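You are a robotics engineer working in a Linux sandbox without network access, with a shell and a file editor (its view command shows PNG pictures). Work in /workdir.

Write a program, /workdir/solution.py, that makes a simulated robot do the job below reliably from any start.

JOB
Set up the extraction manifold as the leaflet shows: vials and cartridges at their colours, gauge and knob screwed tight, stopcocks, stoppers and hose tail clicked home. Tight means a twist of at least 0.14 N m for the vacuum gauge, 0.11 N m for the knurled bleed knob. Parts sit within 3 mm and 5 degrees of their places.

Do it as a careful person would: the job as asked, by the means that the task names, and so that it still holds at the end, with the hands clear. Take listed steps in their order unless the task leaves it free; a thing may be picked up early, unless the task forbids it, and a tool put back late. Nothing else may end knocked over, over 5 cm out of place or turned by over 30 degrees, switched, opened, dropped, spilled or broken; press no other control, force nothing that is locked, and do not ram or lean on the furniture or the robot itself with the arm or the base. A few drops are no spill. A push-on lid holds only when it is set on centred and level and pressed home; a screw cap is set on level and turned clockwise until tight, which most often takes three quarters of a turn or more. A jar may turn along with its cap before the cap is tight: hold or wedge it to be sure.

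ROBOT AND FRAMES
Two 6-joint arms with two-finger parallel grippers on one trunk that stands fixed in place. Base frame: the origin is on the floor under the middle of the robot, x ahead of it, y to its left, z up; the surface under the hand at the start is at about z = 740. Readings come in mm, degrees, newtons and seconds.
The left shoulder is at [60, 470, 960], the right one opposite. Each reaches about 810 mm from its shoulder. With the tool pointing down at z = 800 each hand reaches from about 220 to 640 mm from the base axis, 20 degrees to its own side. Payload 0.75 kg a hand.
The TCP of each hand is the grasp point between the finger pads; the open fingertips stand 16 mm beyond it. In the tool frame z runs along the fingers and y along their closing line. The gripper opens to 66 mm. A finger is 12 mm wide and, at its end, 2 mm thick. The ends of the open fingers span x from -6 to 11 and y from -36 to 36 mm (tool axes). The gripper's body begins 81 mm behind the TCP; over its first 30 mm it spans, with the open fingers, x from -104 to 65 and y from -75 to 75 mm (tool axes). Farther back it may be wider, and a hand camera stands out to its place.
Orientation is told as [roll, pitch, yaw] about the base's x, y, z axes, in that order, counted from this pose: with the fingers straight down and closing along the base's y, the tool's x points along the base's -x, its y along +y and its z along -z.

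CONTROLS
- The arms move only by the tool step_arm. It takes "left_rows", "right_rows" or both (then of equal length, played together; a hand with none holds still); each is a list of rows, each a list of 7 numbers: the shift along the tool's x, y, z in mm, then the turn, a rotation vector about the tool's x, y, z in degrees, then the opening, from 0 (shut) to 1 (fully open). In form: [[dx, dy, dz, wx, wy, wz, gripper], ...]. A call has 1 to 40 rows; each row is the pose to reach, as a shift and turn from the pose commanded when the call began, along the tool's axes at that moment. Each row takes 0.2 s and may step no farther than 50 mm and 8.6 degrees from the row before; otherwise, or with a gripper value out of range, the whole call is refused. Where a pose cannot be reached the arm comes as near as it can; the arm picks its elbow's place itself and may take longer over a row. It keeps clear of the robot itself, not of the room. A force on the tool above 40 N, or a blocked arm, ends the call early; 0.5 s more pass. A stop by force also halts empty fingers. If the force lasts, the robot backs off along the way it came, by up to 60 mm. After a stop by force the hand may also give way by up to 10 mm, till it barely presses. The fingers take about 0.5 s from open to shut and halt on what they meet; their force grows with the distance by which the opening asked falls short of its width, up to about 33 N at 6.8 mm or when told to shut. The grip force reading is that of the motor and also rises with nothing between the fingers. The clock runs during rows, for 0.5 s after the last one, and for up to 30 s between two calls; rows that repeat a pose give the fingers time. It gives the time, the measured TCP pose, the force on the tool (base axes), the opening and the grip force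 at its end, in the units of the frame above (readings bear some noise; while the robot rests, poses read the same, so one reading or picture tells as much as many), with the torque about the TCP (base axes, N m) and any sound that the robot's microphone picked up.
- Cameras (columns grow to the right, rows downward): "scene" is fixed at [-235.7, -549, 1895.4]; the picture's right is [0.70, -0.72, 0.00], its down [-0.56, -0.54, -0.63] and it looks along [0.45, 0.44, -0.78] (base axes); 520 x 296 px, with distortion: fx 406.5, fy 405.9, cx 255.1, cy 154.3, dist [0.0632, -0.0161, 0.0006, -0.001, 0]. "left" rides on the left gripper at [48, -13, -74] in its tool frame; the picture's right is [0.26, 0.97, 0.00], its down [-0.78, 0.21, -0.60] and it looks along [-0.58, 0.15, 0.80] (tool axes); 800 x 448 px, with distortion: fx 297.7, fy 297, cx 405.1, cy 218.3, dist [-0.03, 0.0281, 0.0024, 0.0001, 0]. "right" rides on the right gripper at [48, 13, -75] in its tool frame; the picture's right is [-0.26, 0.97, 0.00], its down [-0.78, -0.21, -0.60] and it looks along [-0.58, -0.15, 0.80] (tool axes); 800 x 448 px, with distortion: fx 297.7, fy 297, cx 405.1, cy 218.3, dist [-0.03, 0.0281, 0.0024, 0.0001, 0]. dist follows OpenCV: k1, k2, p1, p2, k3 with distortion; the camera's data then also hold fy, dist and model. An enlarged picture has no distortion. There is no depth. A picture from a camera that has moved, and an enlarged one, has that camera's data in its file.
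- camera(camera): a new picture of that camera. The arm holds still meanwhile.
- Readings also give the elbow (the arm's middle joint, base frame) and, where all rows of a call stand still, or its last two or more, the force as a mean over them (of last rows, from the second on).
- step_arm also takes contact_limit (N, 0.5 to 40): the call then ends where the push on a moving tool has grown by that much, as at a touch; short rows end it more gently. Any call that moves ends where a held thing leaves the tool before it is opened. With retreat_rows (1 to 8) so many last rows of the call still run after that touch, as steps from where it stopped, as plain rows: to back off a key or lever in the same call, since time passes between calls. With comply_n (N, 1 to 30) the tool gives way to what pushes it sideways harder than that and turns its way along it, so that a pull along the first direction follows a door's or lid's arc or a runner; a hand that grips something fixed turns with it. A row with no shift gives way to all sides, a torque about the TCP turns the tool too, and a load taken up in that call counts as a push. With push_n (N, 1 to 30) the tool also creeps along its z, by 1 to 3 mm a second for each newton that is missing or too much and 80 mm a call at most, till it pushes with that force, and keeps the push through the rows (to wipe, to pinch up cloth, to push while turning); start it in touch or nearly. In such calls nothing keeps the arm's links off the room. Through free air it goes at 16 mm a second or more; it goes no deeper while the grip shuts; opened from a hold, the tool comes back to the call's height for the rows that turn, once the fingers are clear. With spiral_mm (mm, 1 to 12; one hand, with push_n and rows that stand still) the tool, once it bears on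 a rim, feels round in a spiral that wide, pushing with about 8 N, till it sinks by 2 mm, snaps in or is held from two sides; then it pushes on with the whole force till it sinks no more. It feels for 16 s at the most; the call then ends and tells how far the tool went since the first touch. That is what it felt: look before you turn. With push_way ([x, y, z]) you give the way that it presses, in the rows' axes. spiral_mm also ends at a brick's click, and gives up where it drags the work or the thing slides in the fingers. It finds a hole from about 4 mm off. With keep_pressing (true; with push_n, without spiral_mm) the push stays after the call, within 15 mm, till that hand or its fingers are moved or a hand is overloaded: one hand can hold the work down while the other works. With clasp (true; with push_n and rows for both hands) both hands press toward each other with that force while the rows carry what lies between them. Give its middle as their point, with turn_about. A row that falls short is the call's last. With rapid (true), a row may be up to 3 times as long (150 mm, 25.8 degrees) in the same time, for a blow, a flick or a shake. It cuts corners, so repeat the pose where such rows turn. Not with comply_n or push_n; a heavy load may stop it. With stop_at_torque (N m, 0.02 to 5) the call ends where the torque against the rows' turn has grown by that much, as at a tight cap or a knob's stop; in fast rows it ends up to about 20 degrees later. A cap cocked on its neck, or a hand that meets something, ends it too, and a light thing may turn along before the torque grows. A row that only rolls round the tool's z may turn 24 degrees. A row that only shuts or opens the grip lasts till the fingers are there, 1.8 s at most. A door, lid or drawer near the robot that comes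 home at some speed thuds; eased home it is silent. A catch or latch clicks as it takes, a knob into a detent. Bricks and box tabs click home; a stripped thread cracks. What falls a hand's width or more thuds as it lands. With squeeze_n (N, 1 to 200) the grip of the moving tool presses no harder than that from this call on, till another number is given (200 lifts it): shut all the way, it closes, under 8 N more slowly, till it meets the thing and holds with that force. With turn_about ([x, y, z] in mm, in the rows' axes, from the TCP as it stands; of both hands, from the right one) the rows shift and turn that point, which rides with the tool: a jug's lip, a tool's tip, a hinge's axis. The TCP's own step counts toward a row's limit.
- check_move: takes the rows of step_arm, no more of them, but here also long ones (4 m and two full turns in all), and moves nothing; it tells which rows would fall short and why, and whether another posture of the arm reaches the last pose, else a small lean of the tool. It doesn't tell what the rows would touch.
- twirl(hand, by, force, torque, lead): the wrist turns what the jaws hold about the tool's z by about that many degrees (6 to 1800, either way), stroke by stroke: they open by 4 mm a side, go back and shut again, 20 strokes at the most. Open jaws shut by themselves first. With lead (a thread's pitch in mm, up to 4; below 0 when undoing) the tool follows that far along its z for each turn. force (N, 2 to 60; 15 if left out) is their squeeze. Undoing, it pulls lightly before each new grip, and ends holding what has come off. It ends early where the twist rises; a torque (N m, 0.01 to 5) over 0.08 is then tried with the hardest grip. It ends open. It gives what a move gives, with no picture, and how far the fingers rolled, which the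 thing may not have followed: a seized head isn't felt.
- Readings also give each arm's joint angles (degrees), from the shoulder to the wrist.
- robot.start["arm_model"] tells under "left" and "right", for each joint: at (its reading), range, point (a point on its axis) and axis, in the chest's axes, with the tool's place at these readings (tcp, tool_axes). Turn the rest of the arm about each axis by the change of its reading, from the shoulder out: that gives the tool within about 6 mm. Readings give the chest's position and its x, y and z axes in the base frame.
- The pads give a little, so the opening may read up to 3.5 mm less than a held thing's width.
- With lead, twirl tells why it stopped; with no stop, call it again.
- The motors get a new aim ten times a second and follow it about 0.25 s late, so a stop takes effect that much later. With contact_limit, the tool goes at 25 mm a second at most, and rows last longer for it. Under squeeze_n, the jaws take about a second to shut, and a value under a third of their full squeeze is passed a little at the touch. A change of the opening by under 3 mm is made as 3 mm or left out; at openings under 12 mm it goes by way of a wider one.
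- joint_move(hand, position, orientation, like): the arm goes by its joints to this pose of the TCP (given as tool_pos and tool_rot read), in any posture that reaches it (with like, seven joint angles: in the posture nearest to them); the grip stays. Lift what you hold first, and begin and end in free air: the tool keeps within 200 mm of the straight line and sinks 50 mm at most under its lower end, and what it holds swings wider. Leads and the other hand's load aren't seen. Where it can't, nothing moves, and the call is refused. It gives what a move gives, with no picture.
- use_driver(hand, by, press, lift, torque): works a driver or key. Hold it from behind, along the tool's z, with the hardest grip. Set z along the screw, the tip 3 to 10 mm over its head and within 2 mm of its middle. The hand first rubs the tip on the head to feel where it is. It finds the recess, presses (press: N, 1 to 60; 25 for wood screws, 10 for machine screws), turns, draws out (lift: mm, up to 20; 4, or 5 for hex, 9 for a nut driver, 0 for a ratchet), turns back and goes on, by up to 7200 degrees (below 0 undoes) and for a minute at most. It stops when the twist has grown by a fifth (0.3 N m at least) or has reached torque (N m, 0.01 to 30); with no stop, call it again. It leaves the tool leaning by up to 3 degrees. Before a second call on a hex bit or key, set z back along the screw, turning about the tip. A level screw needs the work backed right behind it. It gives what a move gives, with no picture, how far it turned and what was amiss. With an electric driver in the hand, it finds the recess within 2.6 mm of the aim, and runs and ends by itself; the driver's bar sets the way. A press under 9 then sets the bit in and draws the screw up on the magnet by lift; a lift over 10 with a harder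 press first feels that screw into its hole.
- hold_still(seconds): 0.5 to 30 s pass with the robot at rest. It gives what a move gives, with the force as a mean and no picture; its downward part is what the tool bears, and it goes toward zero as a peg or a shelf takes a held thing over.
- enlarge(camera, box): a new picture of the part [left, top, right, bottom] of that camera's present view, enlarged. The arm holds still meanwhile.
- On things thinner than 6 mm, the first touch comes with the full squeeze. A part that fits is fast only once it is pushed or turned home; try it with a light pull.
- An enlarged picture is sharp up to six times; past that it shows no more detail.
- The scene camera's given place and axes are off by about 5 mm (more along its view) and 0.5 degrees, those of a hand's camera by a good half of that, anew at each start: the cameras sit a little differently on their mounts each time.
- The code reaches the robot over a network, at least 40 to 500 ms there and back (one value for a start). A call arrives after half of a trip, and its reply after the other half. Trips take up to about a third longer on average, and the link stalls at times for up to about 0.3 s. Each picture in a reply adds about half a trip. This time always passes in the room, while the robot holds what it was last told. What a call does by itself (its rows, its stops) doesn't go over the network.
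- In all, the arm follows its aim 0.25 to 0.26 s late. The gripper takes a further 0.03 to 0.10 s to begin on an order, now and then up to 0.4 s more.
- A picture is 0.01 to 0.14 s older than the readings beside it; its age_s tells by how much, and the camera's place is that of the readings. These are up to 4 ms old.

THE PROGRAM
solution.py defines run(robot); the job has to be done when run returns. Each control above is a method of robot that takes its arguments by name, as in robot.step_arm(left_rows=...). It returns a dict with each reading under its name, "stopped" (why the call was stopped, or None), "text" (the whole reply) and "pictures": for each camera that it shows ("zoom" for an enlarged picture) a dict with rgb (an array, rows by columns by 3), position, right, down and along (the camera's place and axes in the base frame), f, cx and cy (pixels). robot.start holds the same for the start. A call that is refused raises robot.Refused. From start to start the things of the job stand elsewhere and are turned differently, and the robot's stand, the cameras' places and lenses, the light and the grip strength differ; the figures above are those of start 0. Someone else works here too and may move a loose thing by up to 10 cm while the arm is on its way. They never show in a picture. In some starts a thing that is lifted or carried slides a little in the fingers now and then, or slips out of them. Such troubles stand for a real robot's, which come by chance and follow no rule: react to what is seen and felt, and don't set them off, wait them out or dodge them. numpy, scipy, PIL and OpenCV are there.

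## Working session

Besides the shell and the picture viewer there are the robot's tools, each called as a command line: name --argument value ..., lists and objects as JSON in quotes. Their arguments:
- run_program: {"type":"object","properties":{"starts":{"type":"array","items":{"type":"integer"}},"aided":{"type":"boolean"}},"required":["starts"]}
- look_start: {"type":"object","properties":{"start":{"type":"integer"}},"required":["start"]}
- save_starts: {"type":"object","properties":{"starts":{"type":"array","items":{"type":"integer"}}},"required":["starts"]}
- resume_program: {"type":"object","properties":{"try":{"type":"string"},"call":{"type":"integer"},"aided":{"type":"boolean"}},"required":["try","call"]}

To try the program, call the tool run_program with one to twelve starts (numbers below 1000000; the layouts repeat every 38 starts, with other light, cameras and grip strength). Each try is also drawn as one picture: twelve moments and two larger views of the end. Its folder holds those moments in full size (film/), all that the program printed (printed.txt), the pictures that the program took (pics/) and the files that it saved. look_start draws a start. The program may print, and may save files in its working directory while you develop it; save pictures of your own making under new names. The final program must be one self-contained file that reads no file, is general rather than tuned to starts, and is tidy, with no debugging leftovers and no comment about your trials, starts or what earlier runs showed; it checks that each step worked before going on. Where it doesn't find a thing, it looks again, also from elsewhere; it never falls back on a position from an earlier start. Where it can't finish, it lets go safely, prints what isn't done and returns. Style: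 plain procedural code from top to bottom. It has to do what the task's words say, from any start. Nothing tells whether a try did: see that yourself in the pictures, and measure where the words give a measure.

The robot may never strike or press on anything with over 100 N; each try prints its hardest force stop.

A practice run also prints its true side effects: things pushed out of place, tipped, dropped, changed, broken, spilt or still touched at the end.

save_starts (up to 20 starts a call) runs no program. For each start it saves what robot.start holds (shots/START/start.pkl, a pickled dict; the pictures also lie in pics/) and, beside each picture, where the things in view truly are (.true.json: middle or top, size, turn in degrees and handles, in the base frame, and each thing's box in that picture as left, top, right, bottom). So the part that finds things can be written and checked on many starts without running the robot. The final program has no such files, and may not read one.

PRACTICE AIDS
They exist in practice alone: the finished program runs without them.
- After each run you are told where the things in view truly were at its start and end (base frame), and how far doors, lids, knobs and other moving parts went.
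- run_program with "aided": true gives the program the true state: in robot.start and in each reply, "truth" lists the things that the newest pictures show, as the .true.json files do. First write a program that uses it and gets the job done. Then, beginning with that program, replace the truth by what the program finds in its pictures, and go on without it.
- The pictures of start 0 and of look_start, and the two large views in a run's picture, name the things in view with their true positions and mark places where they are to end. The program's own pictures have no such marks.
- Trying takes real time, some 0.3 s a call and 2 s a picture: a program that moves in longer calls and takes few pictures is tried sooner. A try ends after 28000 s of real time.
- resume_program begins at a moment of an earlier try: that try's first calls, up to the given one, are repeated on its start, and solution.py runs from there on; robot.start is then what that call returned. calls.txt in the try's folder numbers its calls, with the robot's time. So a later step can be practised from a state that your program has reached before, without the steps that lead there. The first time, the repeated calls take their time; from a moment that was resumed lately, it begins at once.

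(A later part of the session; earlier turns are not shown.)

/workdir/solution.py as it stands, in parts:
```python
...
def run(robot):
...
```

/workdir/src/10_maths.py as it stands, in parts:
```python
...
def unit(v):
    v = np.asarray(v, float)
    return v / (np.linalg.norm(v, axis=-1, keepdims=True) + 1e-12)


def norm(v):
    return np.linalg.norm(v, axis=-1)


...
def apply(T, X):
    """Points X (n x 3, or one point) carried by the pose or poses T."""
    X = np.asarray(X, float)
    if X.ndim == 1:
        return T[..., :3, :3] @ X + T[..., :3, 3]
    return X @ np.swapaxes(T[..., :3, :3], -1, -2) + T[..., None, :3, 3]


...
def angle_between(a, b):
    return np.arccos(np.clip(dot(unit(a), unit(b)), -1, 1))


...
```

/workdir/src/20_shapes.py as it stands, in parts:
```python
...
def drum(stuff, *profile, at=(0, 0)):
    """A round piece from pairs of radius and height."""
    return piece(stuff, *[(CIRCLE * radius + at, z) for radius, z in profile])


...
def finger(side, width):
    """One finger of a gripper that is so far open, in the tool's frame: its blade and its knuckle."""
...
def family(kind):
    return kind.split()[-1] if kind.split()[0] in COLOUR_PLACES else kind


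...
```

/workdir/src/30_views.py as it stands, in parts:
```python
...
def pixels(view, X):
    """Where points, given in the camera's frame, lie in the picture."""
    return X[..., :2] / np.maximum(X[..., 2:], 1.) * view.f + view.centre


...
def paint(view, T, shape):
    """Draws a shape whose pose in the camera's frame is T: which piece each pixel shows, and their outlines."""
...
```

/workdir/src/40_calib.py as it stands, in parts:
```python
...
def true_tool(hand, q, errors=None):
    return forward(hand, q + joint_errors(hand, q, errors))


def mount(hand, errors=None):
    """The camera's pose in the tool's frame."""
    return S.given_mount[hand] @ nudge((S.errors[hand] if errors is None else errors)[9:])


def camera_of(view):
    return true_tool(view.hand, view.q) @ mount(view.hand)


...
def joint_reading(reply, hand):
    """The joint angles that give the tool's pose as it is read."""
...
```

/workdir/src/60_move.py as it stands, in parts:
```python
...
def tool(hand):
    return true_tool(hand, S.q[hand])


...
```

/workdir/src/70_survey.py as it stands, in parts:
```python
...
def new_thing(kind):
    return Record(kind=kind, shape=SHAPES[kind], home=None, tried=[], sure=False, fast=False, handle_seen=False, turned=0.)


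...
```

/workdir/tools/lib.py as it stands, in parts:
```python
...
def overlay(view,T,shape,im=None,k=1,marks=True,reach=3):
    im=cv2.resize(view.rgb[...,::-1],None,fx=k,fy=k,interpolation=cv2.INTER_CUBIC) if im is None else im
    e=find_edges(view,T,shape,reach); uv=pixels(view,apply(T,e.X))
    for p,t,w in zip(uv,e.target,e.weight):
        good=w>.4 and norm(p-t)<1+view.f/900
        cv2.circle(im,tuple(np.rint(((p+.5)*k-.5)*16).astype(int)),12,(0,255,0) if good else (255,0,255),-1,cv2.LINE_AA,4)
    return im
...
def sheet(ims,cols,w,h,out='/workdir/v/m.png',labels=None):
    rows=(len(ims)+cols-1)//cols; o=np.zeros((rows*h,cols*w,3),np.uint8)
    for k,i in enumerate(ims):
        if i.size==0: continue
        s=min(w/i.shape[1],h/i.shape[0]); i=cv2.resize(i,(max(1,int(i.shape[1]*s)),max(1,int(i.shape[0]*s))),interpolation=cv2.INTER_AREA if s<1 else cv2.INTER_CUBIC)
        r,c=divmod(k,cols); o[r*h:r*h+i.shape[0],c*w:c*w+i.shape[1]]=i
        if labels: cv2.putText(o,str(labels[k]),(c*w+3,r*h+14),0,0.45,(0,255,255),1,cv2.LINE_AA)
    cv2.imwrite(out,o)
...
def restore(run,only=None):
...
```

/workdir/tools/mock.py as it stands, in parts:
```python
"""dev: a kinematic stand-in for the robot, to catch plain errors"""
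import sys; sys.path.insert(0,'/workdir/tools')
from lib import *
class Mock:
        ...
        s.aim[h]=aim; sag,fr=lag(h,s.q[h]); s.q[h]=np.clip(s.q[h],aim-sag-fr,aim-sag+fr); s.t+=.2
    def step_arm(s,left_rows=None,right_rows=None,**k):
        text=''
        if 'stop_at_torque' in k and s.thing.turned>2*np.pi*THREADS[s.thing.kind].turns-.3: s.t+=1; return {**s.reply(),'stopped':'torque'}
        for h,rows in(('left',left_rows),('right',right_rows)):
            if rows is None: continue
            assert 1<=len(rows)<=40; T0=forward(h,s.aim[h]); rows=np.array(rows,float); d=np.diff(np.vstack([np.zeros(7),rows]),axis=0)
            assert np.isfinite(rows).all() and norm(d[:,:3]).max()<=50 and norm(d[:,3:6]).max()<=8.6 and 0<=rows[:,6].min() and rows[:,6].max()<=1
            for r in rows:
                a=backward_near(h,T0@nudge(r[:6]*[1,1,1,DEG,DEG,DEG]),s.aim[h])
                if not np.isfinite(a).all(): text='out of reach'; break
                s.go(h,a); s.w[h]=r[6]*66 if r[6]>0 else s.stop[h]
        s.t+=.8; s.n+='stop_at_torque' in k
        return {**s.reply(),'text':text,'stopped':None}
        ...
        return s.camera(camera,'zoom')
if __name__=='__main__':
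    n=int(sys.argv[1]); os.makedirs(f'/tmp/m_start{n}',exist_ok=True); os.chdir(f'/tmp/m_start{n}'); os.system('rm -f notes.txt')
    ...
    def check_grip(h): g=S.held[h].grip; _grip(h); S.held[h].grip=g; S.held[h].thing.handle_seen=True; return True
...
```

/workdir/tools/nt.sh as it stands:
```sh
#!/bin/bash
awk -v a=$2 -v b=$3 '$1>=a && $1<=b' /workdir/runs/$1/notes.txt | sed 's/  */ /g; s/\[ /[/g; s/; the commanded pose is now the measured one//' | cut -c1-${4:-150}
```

```bash
cd /workdir; cat > tools/t_aim.py <<'E'
"""dev: how far the believed tip is from the hole once the part is in it"""
import sys; sys.path.insert(0,'/workdir/tools')
from lib import *
def puts(run):
    D,V=restore(run,[]); L=D['log']
    for a,b,c in zip(V[:-2],V[1:-1],V[2:]):
        if a.held and b.held and not c.held and a.t>b.t-2 and b.hand==c.hand:
            h=b.hand; kind,grip=b.held; sl=L[b.call:c.call]
            ks=[k for k,(n,kw,r,_) in enumerate(sl) if n=='step_arm' and kw.get(h+'_rows') and kw[h+'_rows'][-1][6]>0]
            if not ks or ks[0]<2: continue
            r=sl[ks[0]-1][2]; T=true_tool(h,joint_reading(r,h))@grip
            holes=[(k,apply(P,[*at,z])) for k,P in c.T.values() for at,z in ([(x,TRAY_TOP-(10 if 'cart' in kind else 8)) for x in TRAY_HOLES] if k=='tray' else [(x,68 if 'cart' in kind else 40) for x in [*PORTS.values(),*SPARE_PORTS]] if k=='cover' else [])]
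            where,p=min(holes,key=lambda x:norm(x[1]-T[:3,3]))
            if norm(p-T[:3,3])>8: continue
            cam=camera_of(b); s=unit(apply(true_tool(h,b.q)@grip,[0,0,0])-cam[:3,3]); side=unit(np.cross(s,EZ)); up=np.cross(side,s); e=T[:3,3]-p
            yield Record(run=run,n=b.n,kind=kind,where=where,e=e,s=s,side=side,up=up,tilt=angle_between(-grip[:3,2],EZ)/DEG*np.sign(grip[0,2]),lean=angle_between(T[:3,2],EZ)/DEG,grip=grip,a=a,b=b,hand=h,Tt=T,p=p,tool=true_tool(h,joint_reading(r,h)))
if __name__=='__main__':
    R=[x for run in sys.argv[1:] for x in puts(run)]
    for x in sorted(R,key=lambda x:(family(x.kind),x.tilt)):
        f=unit(x.s*[1,1,0]); print(f'{x.run[:3]}/{x.run[9:]:2} #{x.n:3} {family(x.kind):9} {x.where:5} tilt{x.tilt:4.0f} lean{x.lean:4.1f} down{np.degrees(np.arccos(-x.s[2])):4.0f} | fwd {x.e@f:5.1f} z {x.e[2]:5.1f} side {x.e@x.side:5.1f} | along {x.e@x.s:5.1f} perp {x.e@x.up:5.1f}')
E
python tools/t_aim.py 023_start{0,8,3,14} 022_start{0,1,3,5,8,12,14}
```

```text
023/8  # 74 cartridge tray  tilt -62 lean 0.4 down  58 | fwd   0.2 z  -0.1 side   0.6 | along   0.2 perp   0.1
023/8  #104 cartridge tray  tilt -61 lean 0.4 down  59 | fwd   0.7 z  -0.7 side   0.4 | along   1.0 perp  -0.2
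023/8  # 64 cartridge tray  tilt -61 lean 0.2 down  58 | fwd   1.3 z   0.3 side   0.1 | along   1.0 perp   1.0
023/8  # 84 cartridge tray  tilt -61 lean 0.6 down  58 | fwd   1.3 z   0.1 side   0.4 | along   1.0 perp   0.7
023/8  # 94 cartridge tray  tilt -59 lean 0.6 down  58 | fwd   0.9 z  -0.6 side   0.5 | along   1.1 perp   0.0
023/8  # 54 cartridge tray  tilt -59 lean 0.7 down  57 | fwd   2.6 z  -0.3 side   0.6 | along   2.3 perp   1.1
023/14 # 62 cartridge cover tilt -40 lean 0.1 down  49 | fwd   4.2 z   1.7 side   0.4 | along   2.1 perp   4.1
023/8  #118 cartridge cover tilt -40 lean 0.1 down  51 | fwd   3.1 z   0.7 side  -0.5 | along   1.9 perp   2.6
023/8  #158 cartridge cover tilt -31 lean 0.6 down  45 | fwd   2.2 z   1.2 side  -0.7 | along   0.7 perp   2.4
023/8  #139 cartridge cover tilt -30 lean 0.6 down  46 | fwd   2.9 z   2.2 side   0.1 | along   0.6 perp   3.6
023/8  #153 cartridge tray  tilt -30 lean 0.5 down  46 | fwd   1.6 z  -0.1 side  -1.2 | along   1.2 perp   1.0
023/0  # 93 cartridge cover tilt -20 lean 0.3 down  40 | fwd   3.4 z   1.2 side  -0.1 | along   1.2 perp   3.4
023/14 # 42 cartridge cover tilt -20 lean 0.4 down  41 | fwd   2.1 z   0.1 side   0.4 | along   1.3 perp   1.6
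023/14 # 57 cartridge cover tilt -18 lean 0.3 down  41 | fwd   2.6 z   1.4 side   1.2 | along   0.6 perp   2.9
023/14 # 47 cartridge tray  tilt -10 lean 0.7 down  29 | fwd   2.3 z  -0.1 side  -0.3 | along   1.2 perp   1.9
023/14 # 52 cartridge cover tilt -10 lean 0.1 down  31 | fwd   1.5 z   0.5 side  -0.1 | along   0.3 perp   1.5
023/8  #148 cartridge cover tilt  -9 lean 0.7 down  29 | fwd   3.4 z   3.1 side  -0.3 | along  -1.0 perp   4.5
023/8  #167 cartridge cover tilt  -6 lean 0.7 down  28 | fwd   1.9 z   3.8 side  -0.3 | along  -2.4 perp   3.4
023/8  #127 cartridge cover tilt   2 lean 0.5 down  23 | fwd   1.5 z   1.9 side   0.1 | along  -1.2 perp   2.1
023/8  #134 cartridge tray  tilt  40 lean 0.4 down   7 | fwd  -0.2 z   0.5 side   0.1 | along  -0.5 perp  -0.1
023/8  # 41 stopcock  cover tilt -74 lean 0.4 down  80 | fwd  -1.5 z   2.5 side  -1.0 | along  -1.9 perp   2.2
023/0  # 73 stopcock  cover tilt -73 lean 0.3 down  80 | fwd  -2.6 z  -4.0 side  -0.0 | along  -1.8 perp  -4.4
023/14 # 37 stopcock  cover tilt -70 lean 0.7 down  77 | fwd   0.4 z  -0.9 side  -0.4 | along   0.6 perp  -0.8
022/12 #171 stopcock  cover tilt -69 lean 0.7 down  80 | fwd   1.9 z   2.1 side   1.0 | along   1.5 perp   2.4
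023/3  # 83 stopcock  cover tilt -61 lean 0.1 down  73 | fwd  -0.9 z   0.4 side   1.7 | along  -0.9 perp   0.1
022/8  # 64 stopcock  cover tilt -53 lean 0.9 down  63 | fwd   0.5 z  -1.4 side   1.0 | along   1.1 perp  -1.0
023/8  # 15 stopcock  cover tilt -52 lean 0.3 down  63 | fwd  -0.0 z  -1.9 side   0.6 | along   0.8 perp  -1.7
022/14 #123 stopcock  cover tilt -50 lean 0.9 down  62 | fwd  -1.1 z  -1.1 side  -0.3 | along  -0.5 perp  -1.5
022/12 # 96 stopcock  cover tilt -50 lean 0.0 down  63 | fwd   0.4 z   2.3 side  -0.1 | along  -0.7 perp   2.2
023/0  # 24 stopcock  cover tilt -42 lean 0.2 down  53 | fwd   0.3 z   1.3 side   2.2 | along  -0.6 perp   1.3
023/3  # 17 stopcock  cover tilt -42 lean 0.5 down  55 | fwd   1.4 z  -1.2 side   2.4 | along   1.8 perp  -0.2
022/8  #144 stopcock  cover tilt -41 lean 0.9 down  54 | fwd   1.1 z  -0.9 side  -0.0 | along   1.4 perp  -0.1
023/0  # 17 stopcock  cover tilt -40 lean 0.3 down  52 | fwd   0.3 z   0.8 side   2.7 | along  -0.3 perp   0.8
023/14 # 24 stopcock  cover tilt -39 lean 0.4 down  52 | fwd  -0.3 z  -0.2 side   0.3 | along  -0.1 perp  -0.4
023/3  # 10 stopcock  cover tilt -39 lean 0.3 down  53 | fwd   1.6 z  -0.7 side   3.3 | along   1.7 perp   0.4
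023/8  # 34 stopcock  cover tilt -37 lean 0.4 down  52 | fwd  -0.5 z  -0.2 side   0.1 | along  -0.3 perp  -0.4
023/8  # 27 stopcock  cover tilt -31 lean 0.3 down  47 | fwd  -0.7 z   0.5 side   0.2 | along  -0.8 perp  -0.1
023/0  # 36 stopcock  cover tilt -31 lean 0.3 down  45 | fwd  -1.9 z  -0.6 side   0.6 | along  -0.9 perp  -1.8
022/3  #119 stopcock  tray  tilt -30 lean 0.4 down  45 | fwd   2.9 z   2.6 side   1.0 | along   0.2 perp   3.9
022/1  # 99 stopcock  cover tilt -30 lean 0.4 down  46 | fwd  -0.4 z   1.4 side  -0.1 | along  -1.3 perp   0.7
022/5  # 98 stopcock  cover tilt -30 lean 0.3 down  46 | fwd   3.7 z   2.5 side   0.0 | along   0.9 perp   4.4
023/14 # 10 stopcock  cover tilt -30 lean 1.0 down  44 | fwd  -0.8 z  -0.7 side   0.6 | along  -0.1 perp  -1.1
022/14 # 48 stopcock  cover tilt -23 lean 0.3 down  41 | fwd   0.3 z  -0.3 side  -0.7 | along   0.4 perp   0.0
022/14 # 55 stopcock  cover tilt -23 lean 0.4 down  39 | fwd  -0.9 z   0.0 side  -0.1 | along  -0.6 perp  -0.6
023/14 # 17 stopcock  cover tilt -20 lean 0.6 down  38 | fwd  -1.2 z   1.0 side  -0.1 | along  -1.5 perp  -0.4
023/0  # 82 stopcock  cover tilt -11 lean 0.3 down  31 | fwd  -0.8 z   0.3 side   0.7 | along  -0.7 perp  -0.5
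023/8  # 22 stopcock  tray  tilt -10 lean 0.6 down  31 | fwd  -1.5 z   1.4 side  -0.7 | along  -2.0 perp  -0.6
023/3  # 88 stopcock  cover tilt  -0 lean 0.5 down  24 | fwd   1.2 z  -0.0 side   1.0 | along   0.5 perp   1.1
023/8  # 46 stopcock  cover tilt   0 lean 0.4 down  24 | fwd   0.4 z   0.7 side   0.3 | along  -0.5 perp   0.7
022/8  # 71 stopcock  tray  tilt   1 lean 0.2 down  24 | fwd  -0.6 z   1.3 side   1.2 | along  -1.4 perp  -0.1
023/0  # 31 stopcock  tray  tilt   1 lean 0.2 down  24 | fwd  -2.7 z   3.4 side   1.8 | along  -4.2 perp  -1.1
022/8  #158 stopcock  cover tilt   3 lean 0.2 down  23 | fwd  -0.0 z   0.7 side   0.5 | along  -0.6 perp   0.2
023/0  # 51 stopcock  tray  tilt  38 lean 0.4 down   9 | fwd   3.3 z   2.0 side   3.1 | along  -1.4 perp   3.5
022/5  #111 stopcock  cover tilt  50 lean 0.6 down  17 | fwd   2.1 z  -4.8 side   2.8 | along   5.2 perp   0.7
022/1  #111 stopcock  cover tilt  71 lean 1.2 down  34 | fwd  -1.1 z   1.7 side   1.7 | along  -2.1 perp   0.0
022/8  #151 stopcock  cover tilt  72 lean 0.7 down  35 | fwd  -1.2 z   3.1 side   1.4 | along  -3.3 perp   0.7
022/8  # 57 stopper   cover tilt -70 lean 0.4 down  88 | fwd  -1.4 z  -0.3 side  -1.7 | along  -1.4 perp  -0.3
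022/3  # 36 stopper   cover tilt -41 lean 0.5 down  58 | fwd  -0.1 z  -1.1 side   1.1 | along   0.5 perp  -1.0
022/1  # 87 stopper   cover tilt -41 lean 0.7 down  59 | fwd  -0.5 z  -0.3 side   1.3 | along  -0.3 perp  -0.5
022/8  # 50 stopper   cover tilt -40 lean 0.5 down  58 | fwd  -0.4 z   0.7 side  -0.7 | along  -0.7 perp   0.4
022/5  # 79 stopper   cover tilt -40 lean 0.5 down  60 | fwd   1.4 z  -0.9 side   0.8 | along   1.7 perp  -0.1
022/12 # 87 stopper   cover tilt -32 lean 0.9 down  52 | fwd   0.4 z  -0.9 side   1.4 | along   0.9 perp  -0.5
022/1  # 92 stopper   cover tilt -32 lean 0.1 down  50 | fwd  -0.2 z  -0.0 side  -0.2 | along  -0.2 perp  -0.2
022/12 # 79 stopper   cover tilt -20 lean 0.6 down  42 | fwd   0.0 z  -0.1 side   1.6 | along   0.1 perp  -0.1
022/14 # 36 stopper   cover tilt  -9 lean 0.5 down  32 | fwd  -1.1 z   0.0 side   1.2 | along  -0.6 perp  -0.9
022/14 # 41 stopper   cover tilt  -2 lean 0.8 down  27 | fwd   1.0 z  -0.8 side  -0.2 | along   1.2 perp   0.5
022/3  # 50 stopper   cover tilt  40 lean 0.9 down  13 | fwd  -0.2 z  -0.2 side  -0.1 | along   0.2 perp  -0.2
022/5  # 86 stopper   cover tilt  69 lean 0.5 down  35 | fwd  -0.5 z  -0.1 side  -0.9 | along  -0.2 perp  -0.4
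```

```bash
cd /workdir; cat > tools/handviews.py <<'E'
"""dev: handviews.py RUN n ... : held thing's outline after check_grip (as the next view holds it) on in-hand views"""
import sys; sys.path.insert(0,'/workdir/tools')
from lib import *
import lib
os.system('rm -f /workdir/v/m.png'); ims=[]; labels=[]; cols=4
for a in sys.argv[1:]:
    if 'start' in a: run=a; continue
    if a[0]=='c': cols=int(a[1:]); continue
    n=int(a); D,V=restore(run,[n]); v=V[n]; kind,grip=v.held; S.q[v.hand]=v.q; S.width[v.hand]=v.width
    thing=new_thing(kind); thing.T=tool(v.hand)@grip; S.held[v.hand]=Record(thing=thing,grip=grip); lib.take_view=lambda *a:v
    check_grip(v.hand); T=inv(mount(v.hand))@S.held[v.hand].grip
    im=np.clip(v.rgb[...,::-1]*S.gain[v.hand][::-1]*1.1,0,255).astype(np.uint8).copy()
    for _,_,uv in paint(v,T,thing.shape)[1]: cv2.polylines(im,[np.rint(uv*16).astype(np.int32)],True,(255,255,0),1,cv2.LINE_AA,4)
    for _,_,uv in paint(v,inv(mount(v.hand)),[finger(s,v.width)[0] for s in(-1,1)])[1]: cv2.polylines(im,[np.rint(uv*16).astype(np.int32)],True,(0,255,255),1,cv2.LINE_AA,4)
    im=overlay(v,T,thing.shape,im); c=pixels(v,apply(T,np.vstack([p.points for p in thing.shape]))); x=int(np.clip((c.min(0)+c.max(0))[0]/2-224,0,352))
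    ims.append(im[:,x:x+448]); labels.append(f"{run} #{n} {v.hand[0]}")
sheet(ims,cols,1600//cols,1600//cols,labels=labels)
E
python tools/handviews.py 023_start0 14 15 22 23 023_start3 8 9 15 16
```

```text
Traceback (most recent call last):
  File "/workdir/tools/handviews.py", line 9, in <module>
    n=int(a); D,V=restore(run,[n]); v=V[n]; kind,grip=v.held; S.q[v.hand]=v.q; S.width[v.hand]=v.width
                                            ^^^^^^^^^
TypeError: cannot unpack non-iterable NoneType object
```

```bash
cd /workdir; python tools/handviews.py 023_start0 15 16 22 23 023_start3 8 9 15 16
```

```text
0   handle 0.00 0.66 0.32
0   grip stopcock 0 0.61 186 [ 1.27  0.1  -1.43] [-5.45 -1.34 -5.46]
0   handle 0.00 0.70 0.37
0   grip stopcock 0 0.73 190 [ 0.06 -1.21 -0.14] [4.34 0.93 4.48]
0   handle 0.00 0.70 0.52
0   grip stopcock 0 0.68 208 [ 2.12 -1.49 -3.16] [1.64 1.21 0.98]
0   handle 0.00 0.70 0.52
0   grip stopcock 0 0.68 205 [ 0.18  0.11 -0.27] [-0.86  0.22 -0.35]
0   handle 0.00 0.70 0.33
0   grip stopcock 0 0.84 186 [ 0.04 -1.01  0.96] [ 4.63 -0.99  4.  ]
0   handle 0.00 0.70 0.40
0   grip stopcock 0 0.81 189 [-0.02  0.09  0.27] [-0.55 -0.06 -0.19]
0   handle 0.00 0.70 0.37
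0   grip stopcock 0 0.83 192 [ 1.3  -0.09 -0.41] [2.45 1.62 3.76]
0   handle 0.00 0.70 0.41
0   grip stopcock 0 0.85 191 [-0.02  0.11  0.34] [-0.99 -0.13 -0.79]
```

View /workdir/v/m.png

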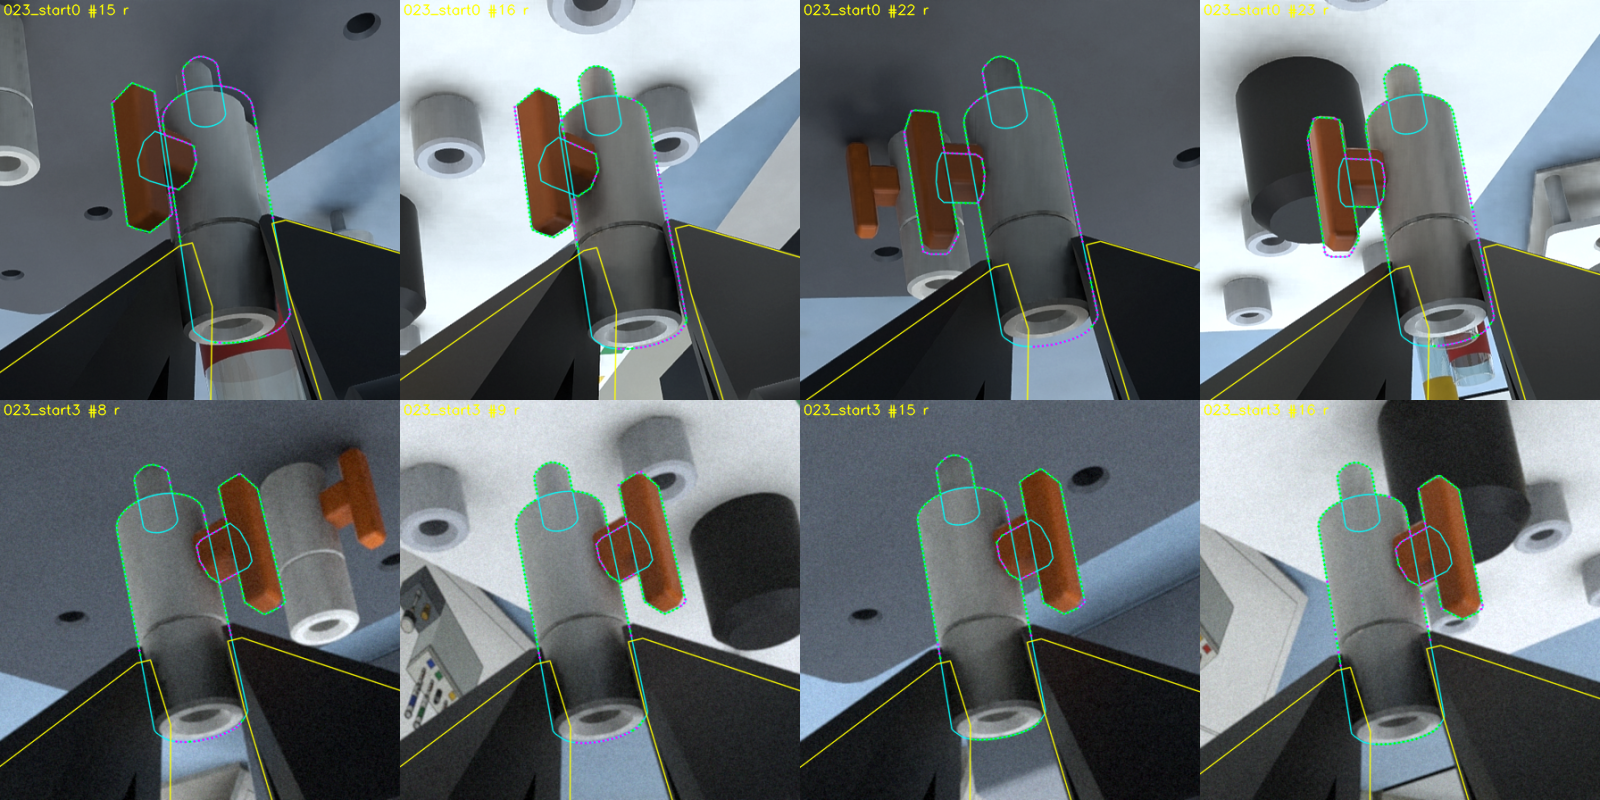

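```bash
cd /workdir; cat > tools/plateviews.py <<'E'
"""dev: plateviews.py RUN n ... : the plates as believed after this view, cropped about the held thing's tip"""
import sys; sys.path.insert(0,'/workdir/tools')
from lib import *
os.system('rm -f /workdir/v/m.png'); ims=[]; labels=[]; cols=2; k=2
for a in sys.argv[1:]:
    if 'start' in a: run=a; continue
    if a[0]=='c': cols=int(a[1:]); continue
    n=int(a); D,V=restore(run,[n]); v=V[n]
    im=cv2.resize(np.clip(v.rgb[...,::-1]*S.gain[v.hand][::-1],0,255).astype(np.uint8),None,fx=k,fy=k,interpolation=cv2.INTER_CUBIC)
    for kind,T in V[n+1].T.values():
        if kind in PLATES:
            sh=SHAPES[kind]+([drum('white',(6,PORT_TOP-.01),(6,PORT_TOP),at=at) for at in [*PORTS.values(),*SPARE_PORTS]] if kind=='cover' else [])
            for _,_,uv in paint(v,inv(camera_of(v))@T,sh)[1]: cv2.polylines(im,[np.rint(((uv.clip(-1e4,1e4)+.5)*k-.5)*16).astype(np.int32)],True,(255,0,255),1,cv2.LINE_AA,4)
    ims.append(im); labels.append(f"{run} #{n} {v.hand[0]}")
sheet(ims,cols,1600//cols,896//cols,labels=labels)
E
python tools/plateviews.py 023_start0 17 24 023_start3 10 17; tools/nt.sh 023_start3 80 215 140 | grep -v -e '  turn' -e handle
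```

```text
84 arrive [0.44 0.88 0.35]
86 arrive [0.84 0.94 0.46]
87 arrive [0.69 0.19 0.34]
89 closed 10.50 of 11.90 12.60
90 closed 10.20 of 11.90 30.30
92 grip stopcock 0 0.84 186 [0.04 -1.01 0.96] [4.63 -0.99 4. ]
92 turn 0.52
97 grip stopcock 0 0.81 189 [-0.02 0.09 0.27] [-0.55 -0.06 -0.19]
97 plate cover 0.89 403 [1.02 -3.09 2.08 -0.09 0.72 0.48] sd [0.12 0.07 0.11 0.03]
101 arrive [0.32 -0.13 1.42]
103 sink 0 [1.17 2.34 8.04] [9.2, 8.9, 11.3] 10.20
104 sink 5 [0.78 1.48 8.09] [-2.4, -3.6, 9.1] 10.20
106 sink 10 [0.84 1.41 7.97] [-0.9, -1.1, 15.7] 10.20
106 missed 7.97 [-0.32 0.13]
112 arrive [0.39 0.25 3.07]
114 arrive [0.39 -2.75 -4.64]
116 arrive [0.84 -0.2 -0.16]
117 sink 0 [1.59 1.64 8.1 ] [1.4, 0.2, 6.6] 10.20
119 sink 5 [1.83 1.89 7.94] [-0.8, -1.6, 9.8] 10.20
120 sink 10 [1.93 1.91 7.78] [-1.0, -0.9, 17.8] 10.20
120 missed 7.78 [0.16 1.7 ]
127 arrive [1.45 -0.93 0.57]
128 arrive [0.41 -0.3 0.19]
130 sink 0 [0.31 0.39 7.89] [3.5, 3.9, 7.1] 10.20
131 sink 5 [0.56 0.62 7.81] [-2.4, -1.1, 9.3] 10.20
133 sink 10 [0.88 0.74 7.55] [-10.1, -10.7, 13.6] 10.20
133 missed 7.55 [-1.41 -1.2 ]
139 arrive [-0.22 -0.22 1.38]
140 sink 0 [2.2 0.94 6.79] [-3.0, -2.4, 6.4] 10.20
142 sink 5 [1.68 -0.56 1.04] [-4.2, -3.0, 7.6] 10.20
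143 press 14 [0.44 0.73 -0.97] [-2.4, -3.2, 19.6] 10.20
145 >> 77 step_arm heard: snap
145 press 19 [0.92 0.83 -2.13] [-0.3, 0.4, 25.4] 10.20
149 refit stopcock 0.79 0.79 183 [-0.36 0.89 0.27] [-0.8 -0.93 -0.51] [0.01 -0.02 1. 872. ]
149 off stopcock [-0.89 -0.36 0.27 -0.79 -0.93 -0.63]
149 DONE stopcock
161 inspect stopcock [439. -234. 768.] [('plugged', 0.96), ('plugged', 0.94), ('lying', 0.28)]
161 seen stopcock plugged 0.96 [439. -234. 769.] 0
161 off stopcock [314.91 -46.11 -120.31 0.18 -0.34 -0.32]
161 plan stopcock right tilt 40 height 34.50 grip 2.86 take 4.81 total 6.86 direct 6.86 False
167 refit stopcock 0.88 0.88 187 [-0.81 0.38 0.13] [-1.03 -0.38 1.46] [0.01 -0.02 1. 750.1 ]
172 arrive [-0.59 0.33 0.22]
174 closed 10.80 of 11.90 11.80
175 closed 10.20 of 11.90 29.70
178 grip stopcock 0 0.83 192 [1.3 -0.09 -0.41] [2.45 1.62 3.76]
178 turn 1.28
183 grip stopcock 0 0.85 191 [-0.02 0.11 0.34] [-0.99 -0.13 -0.79]
183 plate cover 0.89 379 [-0.81 -0.47 0.03 -0.01 -0.03 -0.08] sd [0.17 0.08 0.12 0.04]
187 arrive [-0.09 -0.02 -1.39]
189 sink 0 [-0.17 0.88 7.61] [-2.1, -3.1, 5.0] 10.20
190 sink 0 [0.71 1.58 7.56] [2.9, 2.6, 8.2] 10.20
192 sink 5 [1.03 1.9 7.49] [-0.1, -0.9, 10.6] 10.20
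193 sink 10 [1.11 1.96 7.39] [-1.0, -0.6, 15.9] 10.20
193 missed 7.39 [0.09 0.02]
200 arrive [-0.19 0.34 0.32]
201 sink 0 [1.92 -0.18 5.39] [3.9, 3.2, 5.8] 10.20
202 sink 0 [2.19 -0.14 4.02] [3.2, 2.5, 5.2] 10.20
204 sink 5 [2.31 0.07 0.73] [-0.4, -1.6, 9.2] 10.20
205 press 14 [0.61 0.98 -0.73] [-7.6, -7.5, 20.4] 10.20
207 >> 112 step_arm heard: snap
207 press 19 [1.36 1.53 -3.8 ] [5.7, 7.2, 27.9] 10.20
212 refit stopcock 0.80 0.80 191 [-0.12 0.15 0.43] [-1. -1.09 -1.33] [0.01 -0.02 1. 872.47]
212 off stopcock [-0.16 -0.12 0.42 -0.99 -1.08 -1.49]
212 DONE stopcock
```

View /workdir/v/m.png

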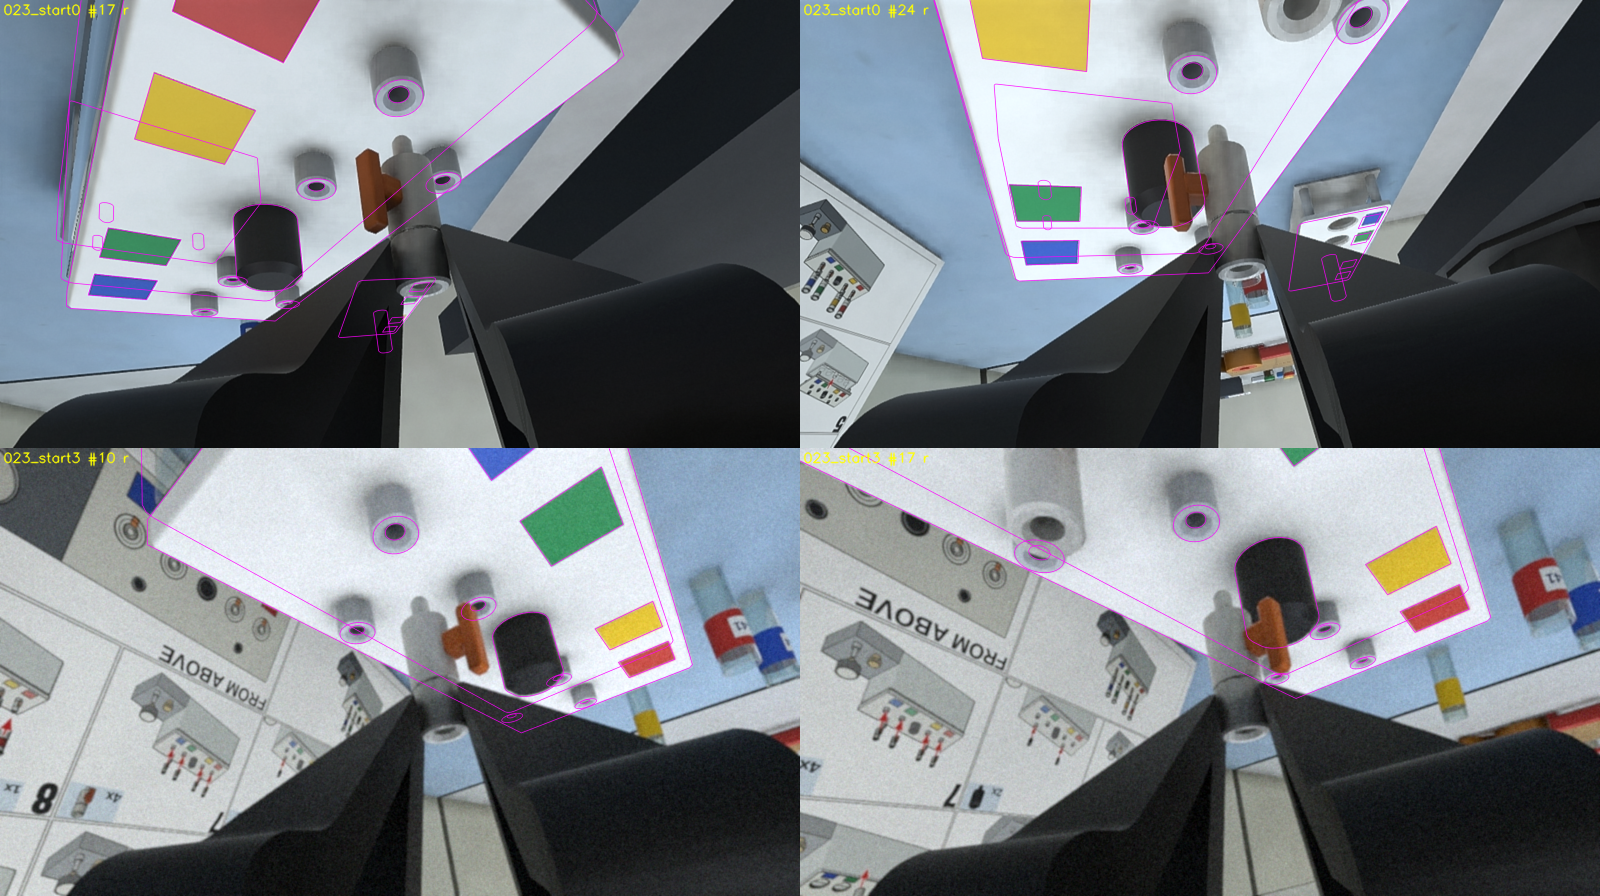

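```bash
cd /workdir; cat > tools/t_aim2.py <<'E'
"""dev: the believed tip's path during each insertion, in (forward, side, height) from the believed hole"""
import sys; sys.path.insert(0,'/workdir/tools')
from t_aim import *
kind=sys.argv[1]
for run in sys.argv[2:]:
    R=list(puts(run)); D,V=restore(run,[]); L=D['log']
    for x in R:
        if kind not in x.kind: continue
        f=unit(x.s*[1,1,0]); out=[]; sunk=10 if 'cart' in x.kind else 8
        for n,kw,r,_ in L[x.b.call:V[x.n+1].call]:
            rows=kw.get(x.hand+'_rows')
            if n!='step_arm' or not rows: continue
            if rows[-1][6]>0: break
            e=(true_tool(x.hand,joint_reading(r,x.hand))@x.grip)[:3,3]-x.p
            if e[2]<sunk+5: out.append((len(rows),e,r.get('heard')))
        s=''; 
        for k,(m,e,hd) in enumerate(out):
            if m==4 or (k+1<len(out) and out[k+1][0]==4): s+=('' if m==4 else ' |')+f' {e@f:.1f},{e@x.side:.1f},{e[2]:.1f}'+(f'*{hd}' if hd else '')
        print(f'{run[9:]}#{x.n} {x.hand[0]} {x.where} {-x.tilt:.0f}:{s}')
E
python tools/t_aim2.py stopcock 023_start{0,8,3,14} | cut -c1-330
```

```text
0#17 r cover 40: | 0.3,-0.4,11.5 0.9,0.6,8.7 0.8,0.5,8.7 0.7,0.5,8.7 | -1.0,0.0,12.5 -0.8,0.6,8.7 -0.8,0.6,8.7 -0.8,0.7,8.7 | 1.7,0.2,10.5 2.6,0.9,8.6 2.6,0.8,8.7 2.6,0.8,8.7 | 0.4,1.4,11.6 0.1,2.1,4.9 -0.1,2.1,3.8 0.3,2.3,1.9 0.2,2.5,1.8 -0.2,2.7,0.6*snap
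0#24 r cover 42: | 0.4,-0.1,11.0 2.6,0.1,10.2 1.5,0.1,10.3 1.0,0.1,10.2 | -1.8,-0.8,10.2 -1.2,1.3,3.9 -1.1,1.4,3.6 -0.3,1.6,3.4 0.0,1.8,3.5 -0.2,1.9,3.4 0.3,2.4,3.1 0.1,2.5,1.7*snap
0#31 r tray -1: | -0.3,-0.7,12.4 -0.5,-1.2,11.3 -0.5,-1.2,11.4 -0.4,-1.1,11.3 | 1.2,0.1,11.4 0.7,-0.8,11.4 0.7,-0.8,11.4 0.9,-0.8,11.4 | -1.3,1.0,11.2 -2.9,-0.3,10.5 -2.3,1.8,4.9 -2.6,1.9,3.5 -2.6,1.8,3.4 -2.6,1.5,3.4 -2.6,1.4,3.3
0#36 l cover 31: | 0.4,0.0,10.8 -0.4,-0.9,7.6 -0.6,-0.8,7.4 -1.6,0.7,1.1 -1.6,0.7,0.8 -1.8,0.8,0.3 -2.1,0.7,-1.1*snap
0#51 r tray -38: | 0.7,-1.0,12.2 0.5,-0.7,6.4 0.4,-0.1,6.2 0.4,-0.0,6.3 0.4,0.2,6.2 | 0.6,0.3,6.2 1.3,0.4,6.0 1.0,0.8,5.9 1.0,1.1,5.7 0.8,1.2,5.7 | 0.8,0.7,12.6 1.5,4.1,12.1 2.4,3.7,11.5 2.7,3.6,11.5 | -0.5,-1.8,10.6 3.4,3.0,4.2 3.5,3.1,2.3
0#73 l cover 73: | 0.5,-0.1,11.3 1.0,-1.7,7.1 1.2,-1.8,7.0 1.2,-1.7,6.9 1.1,-1.7,6.7 | -1.2,0.6,11.6 -1.6,-0.6,6.1 -1.6,-0.8,5.7 -2.5,0.3,0.9 -2.6,0.2,-0.3 -2.8,-0.0,-1.4 -2.8,-0.2,-3.7
0#82 l cover 11: | 0.5,0.4,11.1 -1.3,-1.0,7.0 -0.6,1.0,1.4 -0.7,1.1,0.9 -1.0,0.6,-0.1*snap
8#15 r cover 52: | -2.1,-0.4,7.9 0.3,-1.1,8.3 0.8,-1.4,6.0 0.8,-1.1,5.5 -0.0,0.6,-2.4*snap
8#22 r tray 10: | -0.5,0.9,11.0 -2.4,-0.8,6.7 -2.4,-0.9,5.2 -2.1,-1.0,3.5 -2.0,-0.9,3.0 -1.4,-0.5,1.3
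8#27 l cover 31: | 0.3,-0.1,12.1 -1.0,-0.3,4.7 -0.4,-0.2,1.4 -0.6,0.3,-0.1*snap
8#34 l cover 37: | 0.0,0.7,11.3 0.9,1.1,6.8 1.3,1.5,6.4 -0.3,0.3,3.0 -0.2,0.2,1.4 -0.1,0.2,0.4 -0.2,0.1,-0.6*snap
8#41 l cover 74: | 0.4,0.6,11.1 0.2,-0.3,7.0 0.1,-0.5,6.7 -0.0,-0.7,6.1 | -1.7,-0.2,11.5 -1.2,-0.8,5.2 -1.5,-1.0,2.3
8#46 l cover -0: | 0.5,-0.3,11.1 0.6,1.1,7.4 -0.1,-0.2,3.5 0.3,0.8,1.7 0.4,0.8,1.2 0.5,1.0,1.0 0.5,0.4,0.1*snap
3#10 r cover 39: | -0.0,-0.3,10.1 2.6,-0.1,8.0 1.7,-0.1,8.1 1.6,0.0,8.0 | 1.6,-0.7,11.7 4.0,0.7,8.1 4.3,0.8,7.9 4.4,0.9,7.8 | -1.7,-0.6,11.3 -1.3,-0.1,7.9 -1.0,0.1,7.8 -0.7,0.3,7.5 | 0.4,1.2,10.1 2.0,2.6,6.8 0.4,2.9,1.0 1.2,2.9,0.1 1.6,3.3,-1.1*snap
3#17 r cover 42: | 0.1,0.1,12.9 0.7,-0.6,7.6 1.7,-0.2,7.6 2.2,-0.1,7.5 2.3,-0.1,7.4 | -2.0,0.2,11.2 -1.0,1.7,5.4 -0.8,1.9,4.0 -0.6,1.9,0.7 0.6,1.9,0.0 1.5,2.2,-3.1*snap
3#83 r cover 61: | -1.1,0.6,9.5 -0.5,0.5,5.8 -0.9,1.3,0.2
3#88 l cover 0: | -0.2,0.1,11.0 1.2,2.4,8.6 1.0,2.2,8.4 0.3,0.2,1.5 1.0,0.7,-0.4*snap
14#10 l cover 30: | 0.4,-0.9,12.3 0.0,-1.2,6.9 0.1,-1.3,6.7 -1.3,0.1,2.8 -0.8,0.2,1.2 -0.8,-0.0,0.8 -0.6,0.1,0.4 -1.0,0.3,-0.9*snap
14#17 l cover 20: | -0.2,0.1,12.1 0.4,-0.7,7.4 1.3,-1.1,6.8 -1.5,-0.1,2.0 -1.6,-0.2,1.8 -1.6,-0.2,1.7 -1.3,-0.3,0.9*snap
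14#24 l cover 39: | -0.1,0.2,11.6 2.1,-1.3,7.8 -0.5,0.3,3.1 0.2,0.5,1.2 0.2,0.4,1.0 0.1,0.5,0.7 -0.6,0.2,-0.3*snap
14#37 l cover 70: | 0.3,-0.5,12.2 0.6,-0.6,6.9 0.7,-0.1,6.2 0.2,-0.6,1.8 0.1,-0.6,0.5 0.4,-0.5,-0.8*snap
```

```bash
cd /workdir; ls; wc -l src/*.py; cat solution.py; ls tools; ls -d runs/* 2>/dev/null | tail -30
```

```text
cal1.pkl
pics
runs
shots
solution.py
src
start0
tools
v
    15 src/00_head.py
   177 src/10_maths.py
   159 src/20_shapes.py
   226 src/30_views.py
   103 src/40_calib.py
   233 src/50_find.py
   187 src/60_move.py
   173 src/65_room.py
   246 src/70_survey.py
   161 src/72_parts.py
   185 src/75_grips.py
   387 src/80_handle.py
   250 src/90_job.py
  2502 total
import sys; sys.path.insert(0,'/workdir/tools')
from live import *
def twist_exp(thing,goal,angle):
    grips=grips_for('stopcock')
    costs={h:grips.cost+rate_grips(thing,thing.T[None],h,np.isfinite(grips.cost)&(abs(grips.tilt)<=30)[:,None])[0]+(grips.tilt[:,None]/30)**2+2.5*(apply(grips.G,[0,-12,18])[...,0]<5) for h in HANDS}
    hand=min(HANDS,key=lambda h:costs[h].min()); k,a=np.unravel_index(costs[hand].argmin(),costs[hand].shape)
    move=Record(hand=hand,G=grips.G[k,a],radius=grips.radius[k]); reach_for(thing,move); in_place(thing,goal)
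    set_fingers(hand,0,squeeze_n=200); T0=thing.T
    for x in (angle/2,angle):
        r=follow(hand,joints_for(hand,T0@level(0,0,0,np.linspace(x-angle/2,x,3))@inv(move.G)),dwell=3,relax=False)
        note('EXP twist',x/DEG,yaw_of(inv(T0)@tool(hand)@move.G)/DEG,r[hand+'_torque'],r[hand+'_contact_force'],S.heard)
    set_fingers(hand,opening_for(6)); glide(hand,tool(hand)@shift(0,0,-35)); refit_plate(take_view(hand,outline(goal.plate),1),goal.plate); refit(hand,thing); note('EXP'); in_place(thing,goal)
@guarded
def run(robot):
    n=start_no(); LIMIT[0]=1300
    warm(robot,'W')
    st=seats()
    for step in (st[1:2] if n in (7,21,12) else [st[4],st[6],st[7]]):
        for i,(kind,g) in enumerate(far_first(step)):
            try:
                deliver(kind,g)
                if n==0 and kind=='stopcock' and i==3:
                    t=next(t for t in known(kind) if t.home is g); twist_exp(t,g,20*DEG); twist_exp(t,g,-20*DEG)
            except Trouble as e: note('!!!! GIVEN UP',e)
    clear_hands()
__pycache__
ana.py
brief.sh
cal1.py
cal2.py
collect.py
dev.py
ed.py
exp19.py
gripsheet.py
handviews.py
layouts.py
lib.py
live.py
mkwarm.py
mock.py
mont.py
nt.sh
plateviews.py
recal.py
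refits.py
show.py
t_aim.py
t_aim2.py
t_cock.py
t_depth.py
t_leaf.py
t_model.py
t_parts.py
t_plan.py
t_plates.py
t_seek.py
t_stiff.py
t_stiff2.py
t_survey.py
t_vial.py
runs/021_start14
runs/021_start21
runs/021_start3
runs/021_start7
runs/021_start8
runs/022_start0
runs/022_start1
runs/022_start12
runs/022_start14
runs/022_start21
runs/022_start3
runs/022_start5
runs/022_start7
runs/022_start8
runs/023_start0
runs/023_start14
runs/023_start21
runs/023_start3
runs/023_start7
runs/023_start8
runs/W_start0
runs/W_start1
runs/W_start12
runs/W_start14
runs/W_start21
runs/W_start3
runs/W_start30
runs/W_start5
runs/W_start7
runs/W_start8
```

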